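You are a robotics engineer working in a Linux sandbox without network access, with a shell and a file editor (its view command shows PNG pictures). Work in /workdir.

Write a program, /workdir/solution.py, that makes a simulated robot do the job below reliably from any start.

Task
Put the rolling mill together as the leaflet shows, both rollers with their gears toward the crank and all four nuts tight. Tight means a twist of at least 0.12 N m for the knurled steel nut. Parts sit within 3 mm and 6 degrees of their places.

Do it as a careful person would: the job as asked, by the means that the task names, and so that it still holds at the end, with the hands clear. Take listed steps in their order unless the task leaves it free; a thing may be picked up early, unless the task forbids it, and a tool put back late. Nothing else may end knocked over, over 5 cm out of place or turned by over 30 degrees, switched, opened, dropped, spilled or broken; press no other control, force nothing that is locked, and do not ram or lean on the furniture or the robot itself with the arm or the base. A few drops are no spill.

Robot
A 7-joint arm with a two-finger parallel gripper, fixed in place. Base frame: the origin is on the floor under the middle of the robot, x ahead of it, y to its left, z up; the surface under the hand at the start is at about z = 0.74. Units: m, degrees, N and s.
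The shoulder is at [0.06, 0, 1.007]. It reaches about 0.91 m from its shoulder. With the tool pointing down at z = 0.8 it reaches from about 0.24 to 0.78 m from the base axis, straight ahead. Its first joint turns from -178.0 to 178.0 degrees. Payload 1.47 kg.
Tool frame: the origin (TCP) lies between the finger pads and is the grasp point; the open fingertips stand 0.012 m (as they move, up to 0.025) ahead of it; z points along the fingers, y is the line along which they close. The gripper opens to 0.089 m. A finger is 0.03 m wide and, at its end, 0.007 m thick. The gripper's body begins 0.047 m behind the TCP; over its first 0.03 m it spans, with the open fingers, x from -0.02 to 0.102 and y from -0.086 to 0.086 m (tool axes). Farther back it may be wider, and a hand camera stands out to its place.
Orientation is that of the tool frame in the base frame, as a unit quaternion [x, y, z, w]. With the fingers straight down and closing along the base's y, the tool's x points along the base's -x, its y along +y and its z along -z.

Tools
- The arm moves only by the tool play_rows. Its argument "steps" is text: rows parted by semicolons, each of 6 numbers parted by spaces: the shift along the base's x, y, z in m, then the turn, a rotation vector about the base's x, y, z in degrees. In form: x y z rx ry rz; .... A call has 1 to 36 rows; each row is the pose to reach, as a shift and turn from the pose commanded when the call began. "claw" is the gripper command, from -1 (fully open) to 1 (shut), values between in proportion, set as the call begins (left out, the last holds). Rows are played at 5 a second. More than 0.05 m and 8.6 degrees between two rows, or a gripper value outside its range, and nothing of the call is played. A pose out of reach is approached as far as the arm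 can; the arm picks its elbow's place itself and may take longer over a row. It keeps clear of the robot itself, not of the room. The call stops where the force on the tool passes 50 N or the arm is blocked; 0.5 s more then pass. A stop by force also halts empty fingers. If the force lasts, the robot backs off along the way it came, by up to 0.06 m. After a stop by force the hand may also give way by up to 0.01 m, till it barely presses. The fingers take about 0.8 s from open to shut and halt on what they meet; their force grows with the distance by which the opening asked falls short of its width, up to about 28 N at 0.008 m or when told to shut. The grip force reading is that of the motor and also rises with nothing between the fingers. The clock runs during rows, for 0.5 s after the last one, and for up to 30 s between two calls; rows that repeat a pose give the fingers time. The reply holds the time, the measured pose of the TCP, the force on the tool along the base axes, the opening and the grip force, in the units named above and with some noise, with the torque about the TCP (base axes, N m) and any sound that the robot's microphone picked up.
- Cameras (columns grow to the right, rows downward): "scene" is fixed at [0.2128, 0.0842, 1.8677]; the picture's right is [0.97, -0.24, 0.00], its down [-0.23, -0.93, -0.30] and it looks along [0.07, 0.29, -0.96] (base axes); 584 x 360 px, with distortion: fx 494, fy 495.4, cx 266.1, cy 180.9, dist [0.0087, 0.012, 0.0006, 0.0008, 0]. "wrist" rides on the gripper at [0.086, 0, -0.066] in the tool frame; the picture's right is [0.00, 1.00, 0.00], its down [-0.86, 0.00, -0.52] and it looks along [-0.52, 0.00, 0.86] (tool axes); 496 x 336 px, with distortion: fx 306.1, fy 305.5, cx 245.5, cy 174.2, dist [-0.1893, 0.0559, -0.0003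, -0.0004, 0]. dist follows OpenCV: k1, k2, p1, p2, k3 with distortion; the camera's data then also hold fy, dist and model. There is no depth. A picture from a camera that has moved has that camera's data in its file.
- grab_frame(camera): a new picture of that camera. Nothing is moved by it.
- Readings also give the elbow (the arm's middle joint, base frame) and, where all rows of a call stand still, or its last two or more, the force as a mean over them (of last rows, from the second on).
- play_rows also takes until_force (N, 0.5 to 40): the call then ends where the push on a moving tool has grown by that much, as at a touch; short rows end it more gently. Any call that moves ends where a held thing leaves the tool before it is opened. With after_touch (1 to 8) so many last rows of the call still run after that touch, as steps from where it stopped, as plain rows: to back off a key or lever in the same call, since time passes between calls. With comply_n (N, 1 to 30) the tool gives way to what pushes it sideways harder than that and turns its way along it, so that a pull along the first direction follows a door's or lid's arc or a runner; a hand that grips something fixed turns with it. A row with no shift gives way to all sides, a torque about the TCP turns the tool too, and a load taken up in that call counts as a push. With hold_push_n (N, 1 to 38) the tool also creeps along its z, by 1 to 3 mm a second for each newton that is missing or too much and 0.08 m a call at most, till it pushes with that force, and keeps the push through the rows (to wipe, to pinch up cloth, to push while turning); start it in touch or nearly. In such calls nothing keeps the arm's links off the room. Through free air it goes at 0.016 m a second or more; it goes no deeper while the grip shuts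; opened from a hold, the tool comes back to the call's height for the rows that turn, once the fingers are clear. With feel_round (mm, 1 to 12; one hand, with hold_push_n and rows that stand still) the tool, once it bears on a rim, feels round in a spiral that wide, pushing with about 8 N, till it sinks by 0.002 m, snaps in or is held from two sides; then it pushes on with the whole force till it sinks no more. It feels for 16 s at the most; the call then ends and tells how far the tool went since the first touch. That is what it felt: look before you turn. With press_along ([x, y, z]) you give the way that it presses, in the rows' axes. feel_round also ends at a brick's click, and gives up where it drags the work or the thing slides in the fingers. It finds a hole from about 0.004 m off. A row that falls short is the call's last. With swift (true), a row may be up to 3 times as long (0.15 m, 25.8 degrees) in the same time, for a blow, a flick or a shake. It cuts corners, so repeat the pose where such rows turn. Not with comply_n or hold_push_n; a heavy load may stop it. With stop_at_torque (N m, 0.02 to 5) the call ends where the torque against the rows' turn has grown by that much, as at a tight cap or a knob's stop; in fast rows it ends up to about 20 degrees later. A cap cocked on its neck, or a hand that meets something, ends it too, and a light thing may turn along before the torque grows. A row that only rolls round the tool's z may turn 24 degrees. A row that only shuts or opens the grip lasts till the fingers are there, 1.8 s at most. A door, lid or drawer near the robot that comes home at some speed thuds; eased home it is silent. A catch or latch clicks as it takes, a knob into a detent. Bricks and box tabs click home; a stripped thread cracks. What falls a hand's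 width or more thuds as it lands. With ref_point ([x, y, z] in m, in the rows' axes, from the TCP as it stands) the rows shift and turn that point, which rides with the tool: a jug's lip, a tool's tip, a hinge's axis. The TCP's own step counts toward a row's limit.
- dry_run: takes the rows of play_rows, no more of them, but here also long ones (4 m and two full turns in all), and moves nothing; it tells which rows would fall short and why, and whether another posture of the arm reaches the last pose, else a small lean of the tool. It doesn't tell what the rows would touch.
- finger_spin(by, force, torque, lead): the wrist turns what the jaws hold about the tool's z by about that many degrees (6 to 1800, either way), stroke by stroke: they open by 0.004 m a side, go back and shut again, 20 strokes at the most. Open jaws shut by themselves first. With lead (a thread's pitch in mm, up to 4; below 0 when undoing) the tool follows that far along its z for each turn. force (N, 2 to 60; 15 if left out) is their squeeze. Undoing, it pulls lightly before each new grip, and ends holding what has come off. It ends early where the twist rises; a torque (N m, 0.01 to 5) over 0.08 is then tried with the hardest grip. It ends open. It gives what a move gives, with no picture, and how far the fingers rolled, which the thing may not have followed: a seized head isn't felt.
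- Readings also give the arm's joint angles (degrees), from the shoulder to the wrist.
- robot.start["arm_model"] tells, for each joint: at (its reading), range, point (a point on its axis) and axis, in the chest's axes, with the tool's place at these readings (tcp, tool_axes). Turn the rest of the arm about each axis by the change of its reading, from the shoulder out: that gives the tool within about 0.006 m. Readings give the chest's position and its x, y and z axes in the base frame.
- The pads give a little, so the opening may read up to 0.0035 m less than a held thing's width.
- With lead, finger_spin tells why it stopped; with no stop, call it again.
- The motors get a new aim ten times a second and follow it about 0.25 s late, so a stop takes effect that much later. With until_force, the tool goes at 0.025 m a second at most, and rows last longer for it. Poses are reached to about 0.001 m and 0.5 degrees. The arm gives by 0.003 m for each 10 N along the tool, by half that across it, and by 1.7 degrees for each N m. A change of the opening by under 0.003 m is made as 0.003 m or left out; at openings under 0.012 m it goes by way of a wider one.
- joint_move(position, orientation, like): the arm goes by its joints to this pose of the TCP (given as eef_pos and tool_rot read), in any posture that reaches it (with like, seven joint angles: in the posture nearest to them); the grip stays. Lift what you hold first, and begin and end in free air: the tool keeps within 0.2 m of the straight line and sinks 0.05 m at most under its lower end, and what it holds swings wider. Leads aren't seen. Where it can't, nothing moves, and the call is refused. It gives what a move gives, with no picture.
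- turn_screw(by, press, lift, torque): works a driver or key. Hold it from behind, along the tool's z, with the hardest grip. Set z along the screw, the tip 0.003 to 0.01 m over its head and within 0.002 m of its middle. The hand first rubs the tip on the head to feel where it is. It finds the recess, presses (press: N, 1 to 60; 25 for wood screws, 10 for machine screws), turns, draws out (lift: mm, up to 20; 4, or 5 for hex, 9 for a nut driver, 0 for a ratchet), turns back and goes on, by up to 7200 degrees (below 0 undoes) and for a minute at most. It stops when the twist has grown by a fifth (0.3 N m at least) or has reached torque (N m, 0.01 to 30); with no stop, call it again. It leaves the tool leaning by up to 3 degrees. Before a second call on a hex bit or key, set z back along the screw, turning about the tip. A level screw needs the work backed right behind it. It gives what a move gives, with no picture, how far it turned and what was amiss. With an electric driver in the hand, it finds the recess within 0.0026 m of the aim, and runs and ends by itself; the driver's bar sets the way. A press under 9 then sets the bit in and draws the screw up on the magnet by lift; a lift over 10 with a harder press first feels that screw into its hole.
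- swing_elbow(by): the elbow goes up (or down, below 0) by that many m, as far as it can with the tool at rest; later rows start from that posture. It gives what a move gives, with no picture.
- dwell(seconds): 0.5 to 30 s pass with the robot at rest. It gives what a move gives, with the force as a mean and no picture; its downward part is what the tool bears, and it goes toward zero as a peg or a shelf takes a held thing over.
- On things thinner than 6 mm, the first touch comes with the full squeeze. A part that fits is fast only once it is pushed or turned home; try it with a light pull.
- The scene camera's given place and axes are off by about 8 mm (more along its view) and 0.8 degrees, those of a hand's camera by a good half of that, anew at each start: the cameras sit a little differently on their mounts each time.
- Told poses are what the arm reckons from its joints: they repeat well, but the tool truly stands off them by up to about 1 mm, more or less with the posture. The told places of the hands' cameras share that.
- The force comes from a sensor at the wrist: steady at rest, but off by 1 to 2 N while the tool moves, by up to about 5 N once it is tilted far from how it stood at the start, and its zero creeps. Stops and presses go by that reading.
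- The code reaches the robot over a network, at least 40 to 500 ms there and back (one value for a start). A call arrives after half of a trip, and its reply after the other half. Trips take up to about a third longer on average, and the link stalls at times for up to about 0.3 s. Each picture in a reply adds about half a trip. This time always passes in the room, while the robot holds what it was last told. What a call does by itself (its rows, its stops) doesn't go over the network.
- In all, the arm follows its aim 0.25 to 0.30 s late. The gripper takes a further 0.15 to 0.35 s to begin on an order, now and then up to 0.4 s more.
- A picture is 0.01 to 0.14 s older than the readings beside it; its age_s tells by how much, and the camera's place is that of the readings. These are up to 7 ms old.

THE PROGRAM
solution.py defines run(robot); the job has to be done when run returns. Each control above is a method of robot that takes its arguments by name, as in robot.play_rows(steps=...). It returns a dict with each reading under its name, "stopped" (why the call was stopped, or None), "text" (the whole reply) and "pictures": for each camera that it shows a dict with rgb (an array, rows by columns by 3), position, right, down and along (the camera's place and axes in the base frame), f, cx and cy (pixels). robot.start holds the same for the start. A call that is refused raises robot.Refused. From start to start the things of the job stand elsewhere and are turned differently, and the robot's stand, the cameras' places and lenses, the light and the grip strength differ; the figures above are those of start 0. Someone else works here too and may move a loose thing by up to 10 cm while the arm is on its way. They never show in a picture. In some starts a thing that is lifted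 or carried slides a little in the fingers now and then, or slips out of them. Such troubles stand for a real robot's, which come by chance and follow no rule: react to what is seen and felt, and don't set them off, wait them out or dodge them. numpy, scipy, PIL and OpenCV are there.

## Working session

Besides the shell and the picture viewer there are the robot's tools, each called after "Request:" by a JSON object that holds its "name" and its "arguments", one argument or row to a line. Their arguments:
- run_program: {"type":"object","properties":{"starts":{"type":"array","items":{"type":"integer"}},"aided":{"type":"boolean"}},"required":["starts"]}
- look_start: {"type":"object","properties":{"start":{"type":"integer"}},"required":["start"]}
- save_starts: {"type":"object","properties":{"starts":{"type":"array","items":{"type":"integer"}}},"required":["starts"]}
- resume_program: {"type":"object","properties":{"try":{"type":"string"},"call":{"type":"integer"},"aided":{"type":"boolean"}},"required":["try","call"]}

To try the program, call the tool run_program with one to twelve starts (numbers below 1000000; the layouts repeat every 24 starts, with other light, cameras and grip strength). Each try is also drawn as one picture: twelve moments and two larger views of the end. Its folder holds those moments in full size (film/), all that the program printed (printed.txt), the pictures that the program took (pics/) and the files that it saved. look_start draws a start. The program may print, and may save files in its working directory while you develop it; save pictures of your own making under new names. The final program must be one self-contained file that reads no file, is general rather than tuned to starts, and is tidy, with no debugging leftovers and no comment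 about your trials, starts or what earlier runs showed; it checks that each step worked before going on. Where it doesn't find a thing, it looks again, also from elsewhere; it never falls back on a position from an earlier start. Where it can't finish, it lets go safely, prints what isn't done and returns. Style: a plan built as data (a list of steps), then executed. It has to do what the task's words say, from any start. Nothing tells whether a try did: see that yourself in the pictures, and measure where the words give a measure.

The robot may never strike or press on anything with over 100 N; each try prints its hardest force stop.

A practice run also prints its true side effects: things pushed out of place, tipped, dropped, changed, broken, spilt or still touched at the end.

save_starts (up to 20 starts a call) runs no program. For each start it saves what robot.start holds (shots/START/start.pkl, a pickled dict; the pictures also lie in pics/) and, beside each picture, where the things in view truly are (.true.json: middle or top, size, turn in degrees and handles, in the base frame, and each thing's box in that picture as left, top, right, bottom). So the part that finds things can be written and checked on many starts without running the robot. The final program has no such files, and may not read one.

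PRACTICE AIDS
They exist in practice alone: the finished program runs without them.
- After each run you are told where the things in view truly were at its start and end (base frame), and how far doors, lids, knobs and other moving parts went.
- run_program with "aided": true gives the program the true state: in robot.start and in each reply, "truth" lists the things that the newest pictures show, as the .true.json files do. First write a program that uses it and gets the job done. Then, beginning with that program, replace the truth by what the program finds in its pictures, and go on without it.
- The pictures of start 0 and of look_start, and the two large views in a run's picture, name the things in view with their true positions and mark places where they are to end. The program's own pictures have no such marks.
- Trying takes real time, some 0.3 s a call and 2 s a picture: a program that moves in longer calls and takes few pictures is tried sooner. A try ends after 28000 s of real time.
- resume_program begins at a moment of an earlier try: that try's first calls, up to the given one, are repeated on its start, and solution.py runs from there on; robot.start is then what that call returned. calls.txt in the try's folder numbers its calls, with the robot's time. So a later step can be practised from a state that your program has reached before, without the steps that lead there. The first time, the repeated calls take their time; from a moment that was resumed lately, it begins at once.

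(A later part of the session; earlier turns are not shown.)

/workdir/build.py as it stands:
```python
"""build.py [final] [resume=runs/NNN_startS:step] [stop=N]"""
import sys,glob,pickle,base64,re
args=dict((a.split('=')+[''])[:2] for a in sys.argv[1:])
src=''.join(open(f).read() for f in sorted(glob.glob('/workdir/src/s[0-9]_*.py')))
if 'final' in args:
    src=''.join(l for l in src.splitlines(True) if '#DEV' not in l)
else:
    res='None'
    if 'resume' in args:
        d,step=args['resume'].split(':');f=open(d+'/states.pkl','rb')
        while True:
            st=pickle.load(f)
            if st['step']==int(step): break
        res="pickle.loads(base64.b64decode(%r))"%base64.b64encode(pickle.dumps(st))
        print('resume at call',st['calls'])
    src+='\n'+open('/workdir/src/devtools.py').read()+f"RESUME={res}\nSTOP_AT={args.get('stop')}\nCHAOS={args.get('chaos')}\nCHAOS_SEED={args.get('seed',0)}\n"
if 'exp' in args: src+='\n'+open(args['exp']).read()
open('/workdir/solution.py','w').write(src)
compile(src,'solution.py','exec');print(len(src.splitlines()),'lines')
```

```bash
cd /workdir && cp -r src src_v9 && python build.py final && sed -n 1,420p solution.py
```

```text
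1726 lines
"""Puts the rolling mill together in the order of its leaflet.

Lengths are in mm, angles in degrees and forces in N; a pose is a 4 x 4 matrix. The mill's
frame has its origin on the table under the middle of the posts, x toward the crank and z up.
"""
import contextlib
import functools
import itertools
from dataclasses import dataclass

import cv2
import numpy as np
from numpy.linalg import inv, norm
from scipy.spatial import ConvexHull, cKDTree
from scipy.spatial.transform import Rotation


# ---------------------------------------------------------------------------- geometry

X, Y, Z = np.eye(3)


def pose_of(position=(0, 0, 0), axes=np.eye(3)):
    pose = np.eye(4)
    pose[:3, :3], pose[:3, 3] = axes, position
    return pose


def pose_from(metres, axes):
    """A pose from a position and three axes as the robot tells them."""
    return pose_of(1000 * np.array(metres), Rotation.from_matrix(np.array(axes).T).as_matrix())


def shift(*xyz):
    return pose_of(np.hstack(xyz))


def turn(axis, degrees):
    return pose_of(axes=cv2.Rodrigues(axis * np.radians(degrees))[0])


def twist(motion):
    """The pose for a shift and a rotation vector, given as six numbers."""
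    return shift(motion[:3]) @ turn(motion[3:], 1)


def rotation_vector(pose):
    return Rotation.from_matrix(pose[:3, :3]).as_rotvec(degrees=True)


def carry(pose, points):
    """Points given in the frame of a pose, as its parent sees them."""
    return points @ pose[:3, :3].T + pose[:3, 3]


def heading(vector):
    return np.degrees(np.arctan2(vector[1], vector[0]))


def angle_between(a, b):
    return np.degrees(np.arccos(np.clip(a @ b / norm(a) / norm(b), -1, 1)))


def spread(half, step):
    """Evenly spaced values from -half to half."""
    return np.linspace(-half, half, int(2 * half / step) + 2)


def between(poses, step):
    """Poses along straight lines through the given ones, the first left out, `step` mm apart at most."""
    path = []
    for start, end in itertools.pairwise(poses):
        way, swing = (end - start)[:3, 3], rotation_vector(end @ inv(start))
        count = int(max(norm(way) / step, norm(swing) / 4)) + 1
        path += [pose_of(start[:3, 3] + way * t, (turn(swing, t) @ start)[:3, :3])
                 for t in np.arange(1, count + 1) / count]
    return path


def waypoints(corners, step):
    """Joint angles along straight lines from corner to corner, the first left out."""
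    return [a + (b - a) * t for a, b in itertools.pairwise(corners)
            for t in np.linspace(0, 1, int(np.ceil((abs(b - a) / step).max())) + 1)[1:]]


def circle(radius, count):
    angles = np.arange(count) * 2 * np.pi / count
    return radius * np.c_[np.cos(angles), np.sin(angles), np.zeros(count)]


class Solid:
    """A convex piece of a shape. `crisp` is how far its edges are trusted in a picture."""

    def __init__(self, frame, half, crisp):
        self.frame, self.back = frame, inv(frame)
        self.half, self.radius, self.crisp = np.array(half, float), norm(half), crisp

    def cloud(self):
        """Points all over the surface."""
        return self.skin(3 if self.half.max() < 100 else 8)

    def slabs(self, eye, rays):
        """Where rays, in the solid's own frame, enter and leave each pair of its faces."""
        rays = np.where(abs(rays) < 1e-9, 1e-9, rays)
        a, b = (0.05 - self.half - eye) / rays, (self.half - 0.05 - eye) / rays
        return np.minimum(a, b), np.maximum(a, b)

    def hides(self, eye, points):
        """For each point, whether the solid stands between it and the eye."""
        eye = carry(self.back, eye)
        rays = carry(self.back, points) - eye
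        enter, leave = self.span(eye, rays)
        return (enter < leave) & (leave > 0) & (enter < 1 - 0.3 / norm(rays, axis=1))

    def excess(self, points):
        return abs(points) - self.half

    def distance(self, points):
        """How far the points lie outside the solid; below zero inside it."""
        excess = self.excess(carry(self.back, points))
        return norm(np.maximum(excess, 0), axis=1) + np.minimum(excess.max(1), 0)


class Box(Solid):
    def __init__(self, x, y, z, crisp=1.0):
        low, high = np.array([x, y, z], float).T
        super().__init__(shift((low + high) / 2), (high - low) / 2, crisp)
        self.hull = carry(self.frame, self.half * list(itertools.product((-1, 1), repeat=3)))

    def span(self, eye, rays):
        enter, leave = self.slabs(eye, rays)
        return enter.max(1), leave.min(1)

    def skin(self, step):
        grid = np.stack(np.meshgrid(*(spread(h, step) for h in self.half)), -1).reshape(-1, 3)
        return carry(self.frame, grid[self.excess(grid).max(1) > -1e-6])

    def edges(self, eye, step):
        """Points along the edges, and the way the edge runs at each."""
        points, ways = [], []
        for axis, way in enumerate((X, Y, Z)):
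            along = spread(max(self.half[axis] - step / 2, 0), step)[:, None] * way
            for corner in self.hull[self.hull[:, axis] > self.frame[axis, 3]]:
                points.append(corner - way * self.half[axis] + along)
                ways.append(np.tile(way, (len(along), 1)))
        return np.vstack(points), np.vstack(ways)


class Rod(Solid):
    """A cylinder between two points; with next to no length, it marks the rim of a hole."""

    def __init__(self, start, end, radius, crisp=1.0):
        start, end = np.array(start, float), np.array(end, float)
        axes = Rotation.align_vectors([end - start], [Z])[0].as_matrix()
        super().__init__(pose_of((start + end) / 2, axes), (radius, radius, norm(end - start) / 2), crisp)
        self.hull = carry(self.frame, np.vstack([circle(radius, 16) + k * self.half[2] * Z for k in (-1, 1)]))

    def excess(self, points):
        return np.c_[norm(points[:, :2], axis=1), abs(points[:, 2])] - self.half[1:]

    def ends_facing(self, eye):
        along = carry(self.back, eye)[2]
        return [end for side, end in zip((-1, 1), np.split(self.hull, 2)) if side * along > self.half[2]]

    def span(self, eye, rays):
        enter, leave = self.slabs(eye, rays)
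        a, b = (rays[:, :2] ** 2).sum(1) + 1e-12, rays[:, :2] @ eye[:2]
        root = np.sqrt(np.maximum(b * b - a * (eye[:2] @ eye[:2] - (self.half[0] - 0.05) ** 2), 0))
        return np.maximum(enter[:, 2], (-b - root) / a), np.minimum(leave[:, 2], (-b + root) / a)

    def skin(self, step):
        radius, _, half = self.half
        rings = [(radius, z) for z in spread(half, step)]
        rings += [(r, z) for r in np.arange(step / 2, radius, step) for z in (-half, half)]
        return carry(self.frame, np.vstack([circle(r, int(6.3 * r / step) + 1) + z * Z for r, z in rings]))

    def edges(self, eye, step):
        """Points along the rims and the two sides seen from the eye, and the way they run."""
        radius, _, half = self.half
        rim = circle(radius, max(12, int(6.3 * radius / step)))
        ends = (-half, half) if half > 0.1 else (half,)
        points, ways = [rim + z * Z for z in ends], [np.cross(Z, rim) / radius for _ in ends]
        eye = carry(self.back, eye) * (1, 1, 0)
        if half > 0.1 and norm(eye) > radius:
            along = spread(max(half - step / 2, 0), step)[:, None] * Z
            for side in (-1, 1):
                graze = turn(Z, side * np.degrees(np.arccos(radius / norm(eye))))
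                points.append(carry(graze, eye * radius / norm(eye)) + along)
                ways.append(np.tile(Z, (len(along), 1)))
        return carry(self.frame, np.vstack(points)), np.vstack(ways) @ self.frame[:3, :3].T


class Lines(Solid):
    """Edges drawn on a shape, each given by its two ends. With `crisp` below zero they mark where it is plain."""

    def __init__(self, ends, crisp=1.0):
        self.ends = np.array(ends, float)
        self.hull = self.cloud = self.ends[0, :1]
        super().__init__(shift(self.hull[0]), (0, 0, 0), crisp)

    def hides(self, eye, points):
        return np.zeros(len(points), bool)

    def edges(self, eye, step):
        runs = self.ends[:, 1] - self.ends[:, 0]
        counts = np.int32(norm(runs, axis=1) / step) + 1
        along = np.hstack([(np.arange(count) + 0.5) / count for count in counts])[:, None]
        starts, runs = np.repeat(self.ends[:, 0], counts, axis=0), np.repeat(runs, counts, axis=0)
        return starts + along * runs, runs / norm(runs, axis=1, keepdims=True)


def peg(x, y, radius, bottom, top, crisp=1.0):
    return Rod((x, y, bottom), (x, y, top), radius, crisp)


def hole(x, y, radius, z, crisp=2.0):
    return Rod((x, y, z - 0.01), (x, y, z + 0.01), radius, crisp)


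def hull_of(shape, pose):
    """The corners of a shape, which is a list of solids. A shape together with its pose is called a thing."""
    return carry(pose, np.vstack([solid.hull for solid in shape]))


# ------------------------------------------------------------------ the mill and its parts

POSTS = [(-45, 30), (45, 30), (-45, -30), (45, -30)]
BASE_TOP, BRIDGE_TOP, POST_TOP = 24, 116, 130
NUT_LENGTH, NUT_PITCH, NUT_TWIST = 25.5, 1.25, 0.2

MILL_BASE = [Box((-65.7, 91), (-47.8, 61), (0, BASE_TOP), crisp=0.05),
             Box((0.5, 23.5), (-83.5, 96), (0, 7.7), crisp=0.3),
             Box((63, 90), (26, 59), (BASE_TOP, 66), crisp=0)]
CRANK = [Rod((90, 42, 54), (106, 42, 54), 8, crisp=0), Rod((100, 42, 54), (105, 108, 102), 6, crisp=0),
         Rod((100, 109, 103), (187, 109, 103), 12, crisp=0)]
MILL = [*MILL_BASE, *CRANK,
        *(peg(x, y, 3.8, BASE_TOP + 1, 115) for x, y in POSTS),
        *(peg(x, y, 4, 115, POST_TOP - 2, crisp=0) for x, y in POSTS),
        *(hole(x, y, 3.1, POST_TOP - 0.3) for x, y in POSTS),
        *(peg(12, y, 4.5, 8, 10, crisp=0) for y in (-74, 86))]
TRAY = [Box((218, 382), (-40, 100), (0, 7))] + [Box((268, 332), (y - 22, y + 22), (7, 13)) for y in (-7, 67)]
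TRAY_LIFT = 7.5
SHEET, SHEET_FOOT, SHEET_LEAN = [Box((-215, 215), (-6, 4), (0, 303))], [Box((-215, 215), (0, 165), (0, 3))], 28
BENCH = Box((-500, 560), (-262, 380), (-50, 200))

UPRIGHT, LYING, OVER = np.eye(4), turn(Y, 90), turn(Y, 180)


@dataclass(eq=False)
class Grip:
    """The jaws close along `axis` to `width`, on the patch between two corners.

    In a rough grip the part may turn as they close, so it only serves to move the part elsewhere.
    """
    axis: np.ndarray
    width: float
    low: tuple
    high: tuple
    rough: bool = False

    def __post_init__(self):
        patch = Box(*zip(self.low, self.high))
        self.points = patch.skin(1)
        self.frame = pose_of(patch.frame[:3, 3], Rotation.align_vectors([self.axis], [Y])[0].as_matrix())


@dataclass(eq=False)
class Kind:
    """A kind of part. It looks the same after a turn by `symmetry` about its z.

    `patches` holds its solids by colour. The first of its rests is the usual one; it gets into the
    others by a fall. Let go in one of the `tipped` poses, it sinks into the usual rest. A part that
    `slides` may be let go on its posts some way above its seat.
    """
    name: str
    patches: dict
    symmetry: int
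    grips: list
    rests: list
    slides: bool = False
    tipped: tuple = ()

    def __post_init__(self):
        self.shape = [solid for solids in self.patches.values() for solid in solids]
        self.colour = next(filter(None, self.patches))
        points = hull_of(self.shape, np.eye(4))
        self.middle = (points.min(0) + points.max(0)) / 2
        self.rests, self.tipped = ([shift(0, 0, -hull_of(self.shape, pose)[:, 2].min()) @ pose for pose in poses]
                                   for poses in (self.rests, self.tipped))


def bar(name, colour, height, groove):
    """A bar with two holes, and a groove across the face that lies at the height `groove`."""
    back = height - groove
    arc = [(y, groove + z * np.sign(back - groove)) for y, z, _ in circle(8, 16)[:9]]
    profile = [(-40, groove), (-40, back), (40, back), (40, groove), *arc, (-40, groove)]
    edges = [((x, *a), (x, *b)) for x in (-10, 10) for a, b in itertools.pairwise(profile)]
    edges += [((-10, *corner), (10, *corner)) for corner in profile[:5] + arc[-1:]]
    shape = [Box((-10, 10), y, (0, height), crisp=0) for y in ((-40, -8), (8, 40))]
    shape += [Box((-10, 10), (-9, 9), sorted((back, arc[4][1])), crisp=0), Lines(edges),
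              Lines([((-7, y, back), (7, y, back)) for y in spread(8, 4.5)], crisp=-3)]
    shape += [hole(0, y, 4.3, z) for y in (-30, 30) for z in (0, height)]
    grips = [Grip(X, 20, (0, -40, 0), (0, 40, height)), Grip(Y, 80, (-10, 0, 0), (10, 0, height))]
    return Kind(name, {colour: shape}, 180, grips, [UPRIGHT, LYING, OVER], slides=True)


def slanting(z, widths):
    """Rough grips on a round part at that height, from nearly across it to nearly along it."""
    return [Grip(carry(turn(X, 15 * k), Y), width, (-3, 0, z), (3, 0, z), rough=True)
            for k, width in enumerate(widths, 1)]


TALL_BEARING = bar('tall bearing', 'bronze', 26, groove=26)
LOW_BEARING = bar('low bearing', 'brass', 16, groove=16)
CAP = bar('bearing cap', 'grey', 18, groove=0)
ROLLER = Kind(
    'roller', symmetry=15, rests=[LYING],
    patches={None: [peg(0, 0, 17.5, -33, 33, crisp=0.2)],
             'steel': [peg(0, 0, 10, -32, 32, crisp=0), peg(0, 0, 7.8, -60, 58)],
             'grey': [peg(0, 0, 17.8, 58, 70)]},
    grips=[Grip(Y, 35, (0, 0, -25), (0, 0, 33)), Grip(Z, 66, (9, -6, 0), (17, 6, 0))])
SPRING = Kind(
    'spring', symmetry=15, rests=[UPRIGHT, LYING], slides=True,
    patches={'red': [peg(0, 0, 7.25, 0.7, 19.3), hole(0, 0, 4.85, 19.3, crisp=1), hole(0, 0, 5, 0, crisp=0)]},
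    grips=[Grip(Y, 15, (0, 0, 0), (0, 0, 20)), Grip(Z, 20, (-5, -5, 10), (5, 5, 10)),
           *slanting(10, (19, 23, 24, 24, 23))])
BRIDGE = Kind(
    'bridge', symmetry=180, rests=[UPRIGHT],
    patches={'green': [Box((-34, 34), (-19, 19), (0, 12)), Box((34, 56), (-40, 40), (0, 12)),
                       Box((-56, -34), (-40, 40), (0, 12)), *(hole(x, y, 4.6, 12) for x, y in POSTS),
                       *(peg(x, 0, 3.75, 12, 24, crisp=0.3) for x in (-45, 0, 45))]},
    grips=[Grip(Y, 38, (-30, 0, 0), (30, 0, 12))])
NUT = Kind(
    'nut', symmetry=15, rests=[LYING, UPRIGHT, OVER], tipped=(turn(Y, 120),),
    patches={'steel': [peg(0, 0, 7.5, 0, 10.8), peg(0, 0, 10.6, 10.8, NUT_LENGTH)]},
    grips=[Grip(Y, 21, (0, 0, 10.5), (0, 0, NUT_LENGTH)), Grip(Z, NUT_LENGTH, (-5, -5, 12.75), (5, 5, 12.75)),
           *slanting(14, (25, 29, 31, 31, 30))])
SMALL_GEAR = Kind(
    'small gear', symmetry=15, rests=[UPRIGHT, LYING, turn(Y, 118), OVER],
    patches={'brass': [peg(0, 0, 17.5, 0, 8, crisp=0.5), peg(0, 0, 8.6, 8, 24), hole(0, 0, 4.4, 24)]},
    grips=[Grip(Y, 17.2, (0, 0, 8), (0, 0, 24)), Grip(Y, 35, (0, 0, 0), (0, 0, 8))])
LARGE_GEAR = Kind(
    'large gear', symmetry=180, rests=[UPRIGHT, turn(X, 113)],
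    patches={'brass': [peg(0, 0, 26.8, 0, 8, crisp=0.5)],
             None: [peg(0, 0, 7.6, 8, 51.5)],
             'grey': [Rod((-33.5, 0, 44.5), (33.5, 0, 44.5), 4.2)]},
    grips=[Grip(Y, 15.2, (0, 0, 9), (0, 0, 51)), Grip(X, 15.2, (0, 0, 9), (0, 0, 39)),
           Grip(X, 67, (0, -4, 40), (0, 4, 49)),
           *(Grip(carry(turn(Z, a), Y), 53, (0, 0, 0), (0, 0, 8)) for a in (-40, -20, 20, 40, 90))])
BARS = [TALL_BEARING, LOW_BEARING, CAP]
KINDS = [ROLLER, BRIDGE, LARGE_GEAR, *BARS, SMALL_GEAR, SPRING, NUT]


def fingertip(width):
    """How far the fingertips stand ahead of the TCP; they swing on links."""
    return np.sqrt(55 ** 2 - (width / 2 - 9) ** 2) - 30


@functools.cache
def jaws(width):
    """The fingers and their links in the tool's frame, at that opening."""
    tip, half, shape = fingertip(width), width / 2, []
    for side in (-1, 1):
        knuckle = (0, side * (47 + 0.35 * width), -43 - 0.32 * width)
        shape += [Box((-15.5, 15.5), sorted((side * half, side * (half + thick))), (-47, tip - behind))
                  for thick, behind in ((8.7, 0), (10.7, 4), (13, 9), (16.5, 15), (21, 27))]
        shape += [Rod(knuckle, (0, side * (half + 11), tip - 45), 9), Rod(knuckle, (0, side * 35, -91), 9)]
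    return shape


WRIST = [Box((-26, 32), (-52, 52), (-80, -46.5)), Box((-31, 35), (-52, 52), (-115, -80)),
         Box((-38, 38), (-49, 49), (-150, -115)), Box((-56, -30), (-24, 24), (-121, -83)),
         Box((74, 108), (-13, 13), (-101, -66)), Rod((36, 0, -123), (84, 0, -93), 7),
         peg(0, 0, 39, -185, -150), Rod((0, -53, -165), (0, 0, -165), 11), peg(0, 0, 56, -295, -185)]


# ------------------------------------------------------------------------------ vision

def camera_pose(picture):
    return pose_from(picture['position'], [picture['right'], picture['down'], picture['along']])


class View:
    """A picture with the distortion taken out, and the pose of the camera that took it."""

    def __init__(self, picture, correction=np.eye(4), wood=None):
        rgb = np.asarray(picture['rgb'], np.float32)
        size = np.array(rgb.shape[1::-1])
        lens = np.array([[picture['f'], 0, picture['cx']],
                         [0, picture.get('fy', picture['f']), picture['cy']], [0, 0, 1]])
        self.lens = lens.copy()
        self.lens[:2, 2] += size // 12
        u, v = cv2.initUndistortRectifyMap(lens, np.array(picture.get('dist', [0] * 5), float), None, self.lens,
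                                           tuple(size + size // 12 * 2), cv2.CV_32FC1)
        self.rgb = np.maximum(cv2.remap(cv2.GaussianBlur(rgb, (0, 0), 0.6), u, v, cv2.INTER_CUBIC,
                                        borderMode=cv2.BORDER_REPLICATE), 0)
        self.blind = (u < 2) | (v < 2) | (u > size[0] - 3) | (v > size[1] - 3)
        self.told = camera_pose(picture)
        self.pose = self.told @ correction
        self.colours = colours_of(self.rgb, wood_colour(self.rgb) if wood is None else wood)
        self.hand = [], np.eye(4)

    def pixels(self, points, pose=np.eye(4)):
        seen = carry(inv(self.pose) @ pose, points) @ self.lens.T
        return seen[..., :2] / np.maximum(seen[..., 2:], 10)

    def on_level(self, pixels, height):
        """The points at that height which the pixels show."""
        rays = np.insert(pixels, 2, 1, axis=-1) @ (self.pose[:3, :3] @ inv(self.lens)).T
        return self.pose[:3, 3] + rays * (height - self.pose[2, 3]) / np.minimum(rays[..., 2:], -0.05)

    def slant(self, point):
        """How far from straight above the point is seen."""
        return angle_between(self.pose[:3, 3] - point, Z)

    def scale(self, point):
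        """Pixels per mm at that point."""
        return self.lens[0, 0] / max(carry(inv(self.pose), point)[2], 10)
```

```bash
cd /workdir && sed -n 420,850p solution.py
```

```text
    def sees(self, points):
        """Whether the box round these points overlaps the picture."""
        ahead = carry(inv(self.pose), points)[:, 2].max() > 20
        pixels = self.pixels(points)
        return ahead and (pixels.max(0) > 0).all() and (pixels.min(0) < self.blind.shape[::-1]).all()

    def fill(self, hulls, pose, corner, size):
        mask = np.zeros(self.blind.shape if size is None else size[::-1], np.uint8)
        for hull in hulls:
            points = np.clip(self.pixels(hull, pose) - corner, -9000, 9000)
            cv2.fillConvexPoly(mask, cv2.convexHull(np.int32(np.round(points * 16))), 1, shift=4)
        return mask

    def silhouette(self, shape, pose, corner=(0, 0), size=None):
        return self.fill([solid.hull for solid in shape], pose, corner, size)

    def coat(self, shape, pose, corner=(0, 0), size=None):
        """The silhouette without the ends of lying rods, which mirror the table."""
        rods = [solid for solid in shape
                if isinstance(solid, Rod) and solid.half[2] > 1 and abs((pose @ solid.frame)[2, 2]) < 0.7]
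        ends = [end for rod in rods for end in rod.ends_facing(carry(inv(pose), self.pose[:3, 3]))]
        return self.silhouette(shape, pose, corner, size) & ~self.fill(ends, pose, corner, size)


def sample(image, pixels, outside=0):
    """Values of an image at pixels given as an array of n by m by 2."""
    return cv2.remap(np.float32(image), np.float32(pixels), None, cv2.INTER_LINEAR, borderValue=outside)


def visible(view, points, things):
    """Which of the points lie in the picture with none of the things before them."""
    shown = sample(view.blind, view.pixels(points)[None], 1)[0] < 0.1
    for shape, pose in things:
        eye, local = carry(inv(pose), view.pose[:3, 3]), carry(inv(pose), points)
        for solid in shape:
            shown[shown] = ~solid.hides(eye, local[shown])
    return shown


def outline(view, shape, pose, others):
    """The edges of a shape that a view shows: points, their pixels, normals there, and weights."""
    eye = carry(inv(pose), view.pose[:3, 3])
    step = 3 / view.scale(pose[:3, 3])
    pieces = [(*solid.edges(eye, step), solid.crisp) for solid in shape if solid.crisp]
    points, ways = (np.vstack([piece[k] for piece in pieces]) for k in (0, 1))
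    weights = np.hstack([np.full(len(piece[0]), piece[2]) for piece in pieces])
    pixels, shown = view.pixels(points, pose), visible(view, carry(pose, points), [(shape, pose), *others])
    ways = view.pixels(points + 0.1 * ways, pose) - pixels
    normals = ways[:, ::-1] * (-1, 1) / (norm(ways, axis=1, keepdims=True) + 1e-9)
    return points[shown], pixels[shown], normals[shown], weights[shown]


def seek_edges(view, pixels, normals, reach, colour=None, mask=None):
    """How far along each normal the picture has an edge, and how clear that edge is.

    On the border of the mask, an edge counts for more where the colour lies on its inner side.
    """
    steps = np.arange(-reach - 3, reach + 3.1, 0.5)
    lines = pixels[:, None] + normals[:, None] * steps[:, None]
    beside = normals[:, None, ::-1] * (1, -1)
    profile = sum(sample(view.rgb, lines + k * beside) for k in (-1, 0, 1)) / 3
    profile /= profile.mean((1, 2), keepdims=True) + 40
    slope = norm(profile[:, 6:-4] - profile[:, 4:-6], axis=2)
    before, middle, after, steps = slope[:, :-2], slope[:, 1:-1], slope[:, 2:], steps[6:-6]
    favour = np.ones_like(middle)
    if colour:
        inner = sample(mask, pixels[:, None] + normals[:, None] * [[-2.5], [2.5]]) @ (1, -1)
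        total = np.cumsum(sample(view.colours[colour], lines), axis=1)
        fall = (2 * total[:, 6:-6] - total[:, :-12] - total[:, 12:]) / 6
        favour = np.where(abs(inner[:, None]) > 0.9, np.clip(0.15 + fall * inner[:, None], 0.05, 1), 1)
    score = ((middle >= before) & (middle > after)) * np.sqrt(middle) * favour * np.exp(-(steps / reach) ** 2)
    best = np.arange(len(pixels)), score.argmax(1)
    bend = np.minimum(before[best] - 2 * middle[best] + after[best], -1e-9)
    offsets = steps[best[1]] + np.clip(0.25 * (before[best] - after[best]) / bend, -0.25, 0.25)
    return offsets, np.clip((middle[best] - 0.02) / 0.1, 0, 1) * (score[best] > 0) * favour[best]


def adjust(slopes, offsets, weights, clear, reach, stiffness):
    """Least squares that discount far offsets. Gives the change, and the share of edges that are as expected."""
    change = np.zeros(slopes.shape[1])
    for _ in range(6):
        trust = weights.clip(0) * clear / (1 + (3 * (offsets - slopes @ change) / reach) ** 2) ** 1.5
        change = np.linalg.solve(slopes.T @ (slopes * trust[:, None]) + stiffness * np.eye(len(change)),
                                 slopes.T @ (trust * offsets))
    found = (clear > 0.15) & ((abs(offsets - slopes @ change) < 0.8) | (weights < 0))
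    return change, np.average(found == (weights > 0), weights=abs(weights))


def motions_in(frame, freedoms):
    """Unit shifts and turns (named x, y, z and a, b, c) of a frame, as its parent sees them."""
    motions = []
    for letter in freedoms:
        index = 'xyzabc'.index(letter)
        axis = frame[:3, index % 3]
        motions.append(np.r_[axis, 0, 0, 0] if index < 3 else np.r_[np.cross(frame[:3, 3], np.radians(axis)), axis])
    return np.array(motions)


def edge_equations(view, shape, pose, motions, reach, colour, others):
    """For each edge point: its response to the motions, its offset, its weight and how clear it is."""
    points, pixels, normals, weights = outline(view, shape, pose, others)
    if len(points) < 8:
        return None
    points = carry(inv(view.pose) @ pose, points)
    slopes = []
    for motion in motions:
        moved = (motion[:3] + np.cross(np.radians(motion[3:]), points)) @ view.lens.T
        slopes.append(((moved[:, :2] - pixels * moved[:, 2:]) * normals).sum(1) / points[:, 2])
    mask = view.coat(shape, pose) if colour else None
    offsets, clear = seek_edges(view, pixels, normals, reach, colour, mask)
    return np.array(slopes).T, offsets, weights, clear


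def fit(view, shape, pose, freedoms, reaches, axes=np.eye(4), colour=None, others=(), stiffness=0.05):
    """Moves a shape, with the given freedoms along `axes`, till its edges lie on those in the view.

    Returns its pose and the share of its edges that were found.
    """
    share = 0
    for reach in reaches:
        pivot = pose_of(hull_of(shape, pose).mean(0), axes[:3, :3])
        rows = edge_equations(view, shape, pose, motions_in(inv(view.pose) @ pivot, freedoms), reach, colour, others)
        if rows is None:
            return pose, 0
        change, share = adjust(*rows, reach, stiffness)
        pose = pivot @ twist(change @ motions_in(np.eye(4), freedoms)) @ inv(pivot) @ pose
    return pose, share


def calibrate(views, things, reaches, colour=None):
    """Fits, all at once, the camera's place on its mount, the table's height and the things on it.

    Moves the views' cameras; returns the things' poses and the share of edges that were found.
    """
    shapes, poses = map(list, zip(*things))
    for reach in reaches:
        blocks = []
        for view, (k, shape) in itertools.product(views, enumerate(shapes)):
            if view.sees(hull_of(shape, poses[k])):
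                motions = np.vstack([motions_in(inv(view.pose) @ shift(poses[k][:3, 3]), 'xycz'), -np.eye(6)])
                rows = edge_equations(view, shape, poses[k], motions, reach, colour, [view.hand, (shapes[0], poses[0])])
                if rows:
                    slopes = np.zeros((len(rows[0]), 3 * len(shapes) + 7))
                    slopes[:, 3 * k:3 * k + 3], slopes[:, -7:] = rows[0][:, :3], rows[0][:, 3:]
                    blocks.append((slopes, *rows[1:]))
        change, share = adjust(*(np.concatenate(column) for column in zip(*blocks)), reach, 0.02)
        for k, (x, y, yaw) in enumerate(change[:-7].reshape(-1, 3)):
            place = poses[k][:3, 3]
            poses[k] = shift(place + (x, y, change[-7])) @ turn(Z, yaw) @ shift(-place) @ poses[k]
        for view in views:
            view.pose = view.pose @ twist(change[-6:])
    return poses, share


def ramp(value, low, high):
    return np.clip((value - low) / (high - low), 0, 1)


def wood_colour(rgb):
    """The usual colour of the table: the median of a picture's warm pixels."""
    red, green, blue = np.moveaxis(rgb, 2, 0)
    warm = (red > 1.08 * green) & (green > 1.08 * blue) & (red < 1.7 * green) & (green < 1.7 * blue)
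    return np.median(rgb[warm], axis=0) if warm.mean() > 0.02 else np.array([110.0, 87.0, 66.0])


def colours_of(rgb, wood):
    """How far each pixel has each of the parts' colours, judged against the table's wood."""
    red, green, blue = np.moveaxis(np.log((cv2.GaussianBlur(rgb, (0, 0), 0.7) + 10) / (wood + 10)), 2, 0)
    warm, yellow = red - blue, 2 * green - red - blue
    glare = ramp(rgb[..., 0], 210, 230) * ramp(green, 0.45, 0.65)
    woody = np.float32((warm > -0.28) & (warm < 0.15))
    sheen = cv2.blur(np.float32(warm) * woody, (45, 45)) / (cv2.blur(woody, (45, 45)) + 0.05)
    grey = ramp(sheen - warm, 0.09, 0.27) * ramp(-yellow, -0.22, -0.12)
    gleam = ramp(green, 0.12, 0.3) * ramp(yellow, 0.05, 0.13) * ramp(warm, -0.05, 0.08)
    ruddy = ramp(warm, 0.16, 0.32) * ramp(yellow, -0.25, -0.1)
    return {'bronze': np.maximum(np.maximum(ruddy, gleam) * ramp(-yellow, -0.42, -0.28), 0.8 * glare),
            'brass': np.maximum(ramp(yellow, 0.2, 0.4) * ramp(warm, -0.15, 0.1), 0.8 * glare),
            'green': ramp(green - red, 0.16, 0.3) * ramp(yellow, 0.08, 0.18) * ramp(-warm, 0.1, 0.25),
            'red': ramp(-yellow, 0.18, 0.45) * ramp(red - green, 0.05, 0.2),
            'grey': np.maximum(grey * (1 - glare), ramp(-green, 0.65, 0.95) * ramp(-warm, -0.25, -0.1)),
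            'paper': ramp(-warm, 0.1, 0.25),
            'steel': np.maximum(grey, glare)}


def stencils(view, patches, pose):
    """A window round a part; in it, where each of its colours should be, and a rim where none should."""
    pixels = view.pixels(np.vstack([hull_of(shape, pose) for shape in patches.values()]))
    corner = np.floor(pixels.min(0)) - 6
    size = np.minimum(np.ceil(pixels.max(0)) + 7 - corner, 700).astype(int)
    insides, whole = {}, np.zeros(size[::-1], np.uint8)
    for colour, shape in reversed(patches.items()):
        if colour:
            insides[colour] = (view.coat(shape, pose, corner, size) > 0) & ~grown(whole, 1)
        whole |= view.silhouette(shape, pose, corner, size)
    return corner, size, insides, grown(whole, 5) & ~grown(whole, 1)


def grown(mask, pixels):
    return cv2.dilate(mask, np.ones((3, 3)), iterations=pixels) > 0


def window(image, corner, size):
    return cv2.warpAffine(np.float32(image), np.c_[np.eye(2), -np.asarray(corner)], tuple(size))


def agreement(view, patches, pose, masked):
    """How well a part at that pose explains the view (1 at best), and how much of it shows."""
    corner, size, insides, rim = stencils(view, patches, pose)
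    clear = window(~masked, corner, size)
    scores, shown = [], []
    for colour, inside in insides.items():
        seen = window(view.colours[colour], corner, size) * clear
        within, around = ((seen * area).sum() / max((clear * area).sum(), 1) for area in (inside, rim))
        scores.append(within - around)
        shown.append((clear * inside).sum() / max(inside.sum(), 1))
    return np.mean(scores), np.mean(shown)


def match(view, patches, poses, play, masked):
    """Slides each pose of a part over the view, by `play` pixels each way; gives the best score and pose."""
    evidence = {colour: np.where(masked, 0, view.colours[colour] - 0.5) for colour in patches if colour}
    best = -1, None
    for pose in poses:
        corner, size, insides, rim = stencils(view, patches, pose)
        response = 0
        for colour, inside in insides.items():
            stencil = np.float32(inside / max(inside.sum(), 1) - rim / max(rim.sum(), 1))
            field = window(evidence[colour], corner - play, size + 2 * play)
            response += cv2.matchTemplate(field, stencil, cv2.TM_CCORR)
        _, score, _, spot = cv2.minMaxLoc(response / len(insides))
        if score > best[0]:
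            middle = hull_of(next(iter(patches.values())), pose).mean(0)
            best = score, shift(view.on_level(view.pixels(middle) + spot - play, middle[2]) - middle) @ pose
    return best


def blobs(view, colour, masked):
    """The half sizes, areas and middles of the unmasked patches of a colour, the largest first."""
    mask = cv2.morphologyEx(np.uint8((view.colours[colour] > 0.5) & ~masked), cv2.MORPH_OPEN, np.ones((2, 2)))
    stats = cv2.connectedComponentsWithStats(cv2.morphologyEx(mask, cv2.MORPH_CLOSE, np.ones((5, 5))))[2][1:]
    return [(row[2:4] // 2, row[4], row[:2] + row[2:4] / 2) for row in stats[np.argsort(-stats[:, 4])]]


# --------------------------------------------------------------------- what is on the bench

LIKELY = 0.5


@dataclass(eq=False)
class Part:
    """A part as it was seen: `score` tells how surely, `sharpness` how well placed the camera was."""
    kind: Kind
    pose: np.ndarray
    score: float = 1.0
    sharpness: float = 0.0

    @property
    def middle(self):
        return carry(self.pose, self.kind.middle)

    @property
    def thing(self):
        return self.kind.shape, self.pose

    def turned(self, degrees):
        return shift(self.middle) @ turn(Z, degrees) @ shift(-self.middle) @ self.pose

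    @property
    def period(self):
        """The turn about the vertical after which the part looks the same."""
        return self.kind.symmetry if abs(self.pose[2, 2]) > 0.99 else 360


def covered(view, things):
    """The pixels that lie off the picture, on the hand or on one of the things."""
    mask = view.blind | grown(view.silhouette(*view.hand), 4)
    for shape, pose in things:
        if view.sees(hull_of(shape, pose)):
            mask = mask | grown(view.silhouette(shape, pose), 2)
    return mask


class Bench:
    """The mill, the things that stand fixed round it, and the parts as they were last seen."""

    def __init__(self, mill):
        self.mill, self.level = mill, mill[2, 3]
        self.fixtures = [(MILL, mill)]
        self.fitted, self.loose, self.upset = [], [], set()

    def built(self):
        return self.fixtures + [part.thing for part in self.fitted]

    def things(self, but=None):
        return self.built() + [part.thing for part in self.loose if part is not but]

    def rests(self, kind):
        """The ways in which a kind of part may lie; once it is among the upset ones, that is any way."""
        return kind.rests if kind in self.upset else kind.rests[:1]

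    def find_leaflet(self, views):
        """Places the leaflet by the two corners on which it stands."""
        grid = np.stack(np.meshgrid(np.arange(-480, 400, 2.0), np.arange(110, 320, 2.0), 0), -1)[:, :, 0]
        votes = 0
        for view in views:
            evidence = np.where(covered(view, self.fixtures), 0, view.colours['paper'] - 0.5)
            votes += sample(evidence, view.pixels(grid, self.mill))
        paper = np.uint8(votes > 0)
        for operation, size in ((cv2.MORPH_OPEN, 2), (cv2.MORPH_CLOSE, 3), (cv2.MORPH_OPEN, 3)):
            paper = cv2.morphologyEx(paper, operation, np.ones((size, size)))
        count, labels, stats, _ = cv2.connectedComponentsWithStats(paper)
        if count < 2:
            return False
        points = grid[labels == 1 + stats[1:, 4].argmax()]
        left, right = (points[(points @ (side, 1, 0)).argmin()] for side in (0.6, -0.6))
        sheet = self.mill @ shift((left + right) / 2) @ turn(Z, heading(right - left)) @ turn(X, -SHEET_LEAN)
        self.fixtures += [(SHEET, sheet), (SHEET_FOOT, sheet @ turn(X, SHEET_LEAN))]
        return True

    def lay(self, kind, rest, point):
        """A part in that rest with its middle over the point, on the table or on the tray."""
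        on_tray = TRAY[0].distance(carry(inv(self.mill), point)[None] * (1, 1, 0) + 3 * Z)[0] < -2
        return Part(kind, shift(point[:2] - carry(rest, kind.middle)[:2], self.level + TRAY_LIFT * on_tray) @ rest)

    def round_about(self, view, part):
        """What may stand between the camera and a part."""
        return [view.hand] + [thing for thing in self.things(but=part) if norm(thing[1][:3, 3] - part.middle) < 250]

    def settle(self, view, part, masked, play=8):
        """The resting part as the view shows it: the best of several fits near the pose that it has."""
        kind, fits = part.kind, []
        turns, freedoms = ([0], 'xy') if part.period < 90 else ([0, -3, 3, -6, 6], 'xyc')
        near = self.round_about(view, part)
        for pose in [part.pose] + [match(view, kind.patches, [part.turned(a)], play, masked)[1] for a in turns]:
            pose, share = fit(view, kind.shape, pose, freedoms, (4, 3, 2, 1.5), colour=kind.colour, others=near)
            fits.append((share, *agreement(view, kind.patches, pose, masked), pose))
        share, score, shown, pose = max(fits, key=lambda found: found[0] + found[1] / 2)
        sharpness = view.scale(part.middle) * (shown * np.cos(np.radians(view.slant(part.middle)))) ** 2
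        return Part(kind, pose, score * min(1, shown / 0.8) * min(1.25, 0.5 + share), sharpness)

    def search(self, view, part, masked, play):
        """The part, in the same rest but turned any way, as it best explains the view; or None."""
        poses = [part.turned(yaw) for yaw in range(0, part.period - 5, 12)]
        score, pose = match(view, part.kind.patches, poses, play, masked)
        return self.settle(view, Part(part.kind, pose), masked) if score > 0.35 else None

    def sight(self, view, kind, blob, masked):
        """The parts of that kind, one for each of its rests at most, that could explain a patch of its colour."""
        play, area, middle = blob
        spot = view.on_level(middle, self.level + 10)
        parts = [self.lay(kind, rest, spot) for rest in self.rests(kind) if view.slant(spot) < 42]
        return [self.search(view, part, masked, play) for part in parts
                if 0.3 < area / max(view.silhouette(kind.patches[kind.colour], part.pose).sum(), 1) < 8]

    def tell_rest(self, part, views):
        """Gives a part the rest that best explains the views, the first of which is from above."""
        kind = part.kind
        self.loose.remove(part)
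        masks = [covered(view, self.things()) for view in views]

        def merit(guess):
            fits = [fit(view, *guess.thing, 'xy', (2, 1.5), colour=kind.colour, others=self.round_about(view, guess))
                    for view in views]
            return np.mean([share + agreement(view, kind.patches, pose, masked)[0] / 2
                            for view, masked, (pose, share) in zip(views, masks, fits)])

        guesses = [self.search(views[0], self.lay(kind, rest, part.middle), masks[0], 14) for rest in kind.rests]
        part.pose = max(filter(None, guesses), key=merit, default=part).pose
        self.loose.append(part)

    def height_of(self, part, highest, views):
        """How far above its place on the mill the views show a part, or None if they don't show it there."""
        kind, found = part.kind, []
        skin = np.vstack([solid.cloud for solid in kind.patches[kind.colour]])
        for height in (0, *range(5, int(highest) + 5, 3)):
            pose, rows = shift(0, 0, height) @ part.pose, []
            for view in views:
                others = [view.hand] + [thing for thing in self.built() if thing[1] is not part.pose]
                shown = visible(view, carry(pose, skin), [(kind.shape, pose)] + others)
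                tint = sample(view.colours[kind.colour], view.pixels(skin, pose)[None])[0] @ shown / max(shown.sum(), 1)
                _, share = fit(view, kind.shape, pose, 'xy', (2, 1.5), others=others, stiffness=20)
                rows.append((tint, share, shown.sum() + 1e-6))
            tint, share = np.average(np.array(rows)[:, :2], axis=0, weights=np.array(rows)[:, 2])
            found.append((tint + share + 0.12 * (height == 0), height))
        merit, height = max(found)
        return height if merit > 0.92 else None

    def update(self, view):
        """Finds the loose parts afresh wherever the view shows the table."""
        floor = view.on_level(np.dstack(np.indices(view.blind.shape)[::-1]), self.level)
        masked = BENCH.excess(carry(inv(self.mill @ BENCH.frame), floor)).max(2) > 0
        masked |= covered(view, self.built())
        doubted = [part for part in self.loose if view.sees(hull_of(*part.thing)) and view.slant(part.middle) < 40
                   and agreement(view, part.kind.patches, part.pose, masked)[1] > 0.8]
        self.loose = [part for part in self.loose if part not in doubted]
        for _ in range(2):
            rest = masked | covered(view, [part.thing for part in self.loose])
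            found = [part for kind in KINDS for blob in blobs(view, kind.colour, rest)
                     for part in self.sight(view, kind, blob, rest) if part and part.score > LIKELY]
            self.admit(view, sorted(found, key=lambda part: (0.35 - part.score) * view.silhouette(*part.thing).sum()))
        for old in doubted:
            same = [part for part in self.loose if part.kind is old.kind and norm(part.middle - old.middle) < 6]
            if same and old.sharpness * old.score > same[0].sharpness * same[0].score:
                self.loose[self.loose.index(same[0])] = old
            elif not same and agreement(view, old.kind.patches, old.pose, masked)[0] > 0.3 and old.score > 0.7:
                self.admit(view, [old])

    def admit(self, view, parts):
        """Adds those of the parts, in their order, that don't lie where another one does."""
        for part in parts:
            inside = view.silhouette(*part.thing) > 0
            taken = sum(view.silhouette(*other.thing) for other in self.loose if norm(other.middle - part.middle) < 100)
            if (inside * taken > 0).sum() < 0.3 * inside.sum():
                self.loose.append(part)


# ----------------------------------------------------------------------------- the arm

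class Setback(Exception):
    """Something didn't work; it may be tried again."""


class Linkage:
    """The arm's kinematics, with its third joint kept at zero."""

    def __init__(self, start):
        model = start['arm_model']
        chest = pose_of(1000 * np.array(start['chest position']), np.array(start['chest axes']).T)
        self.told = np.array(model['at'])
        self.limits = np.array(model['range']) + (7, -7)
```

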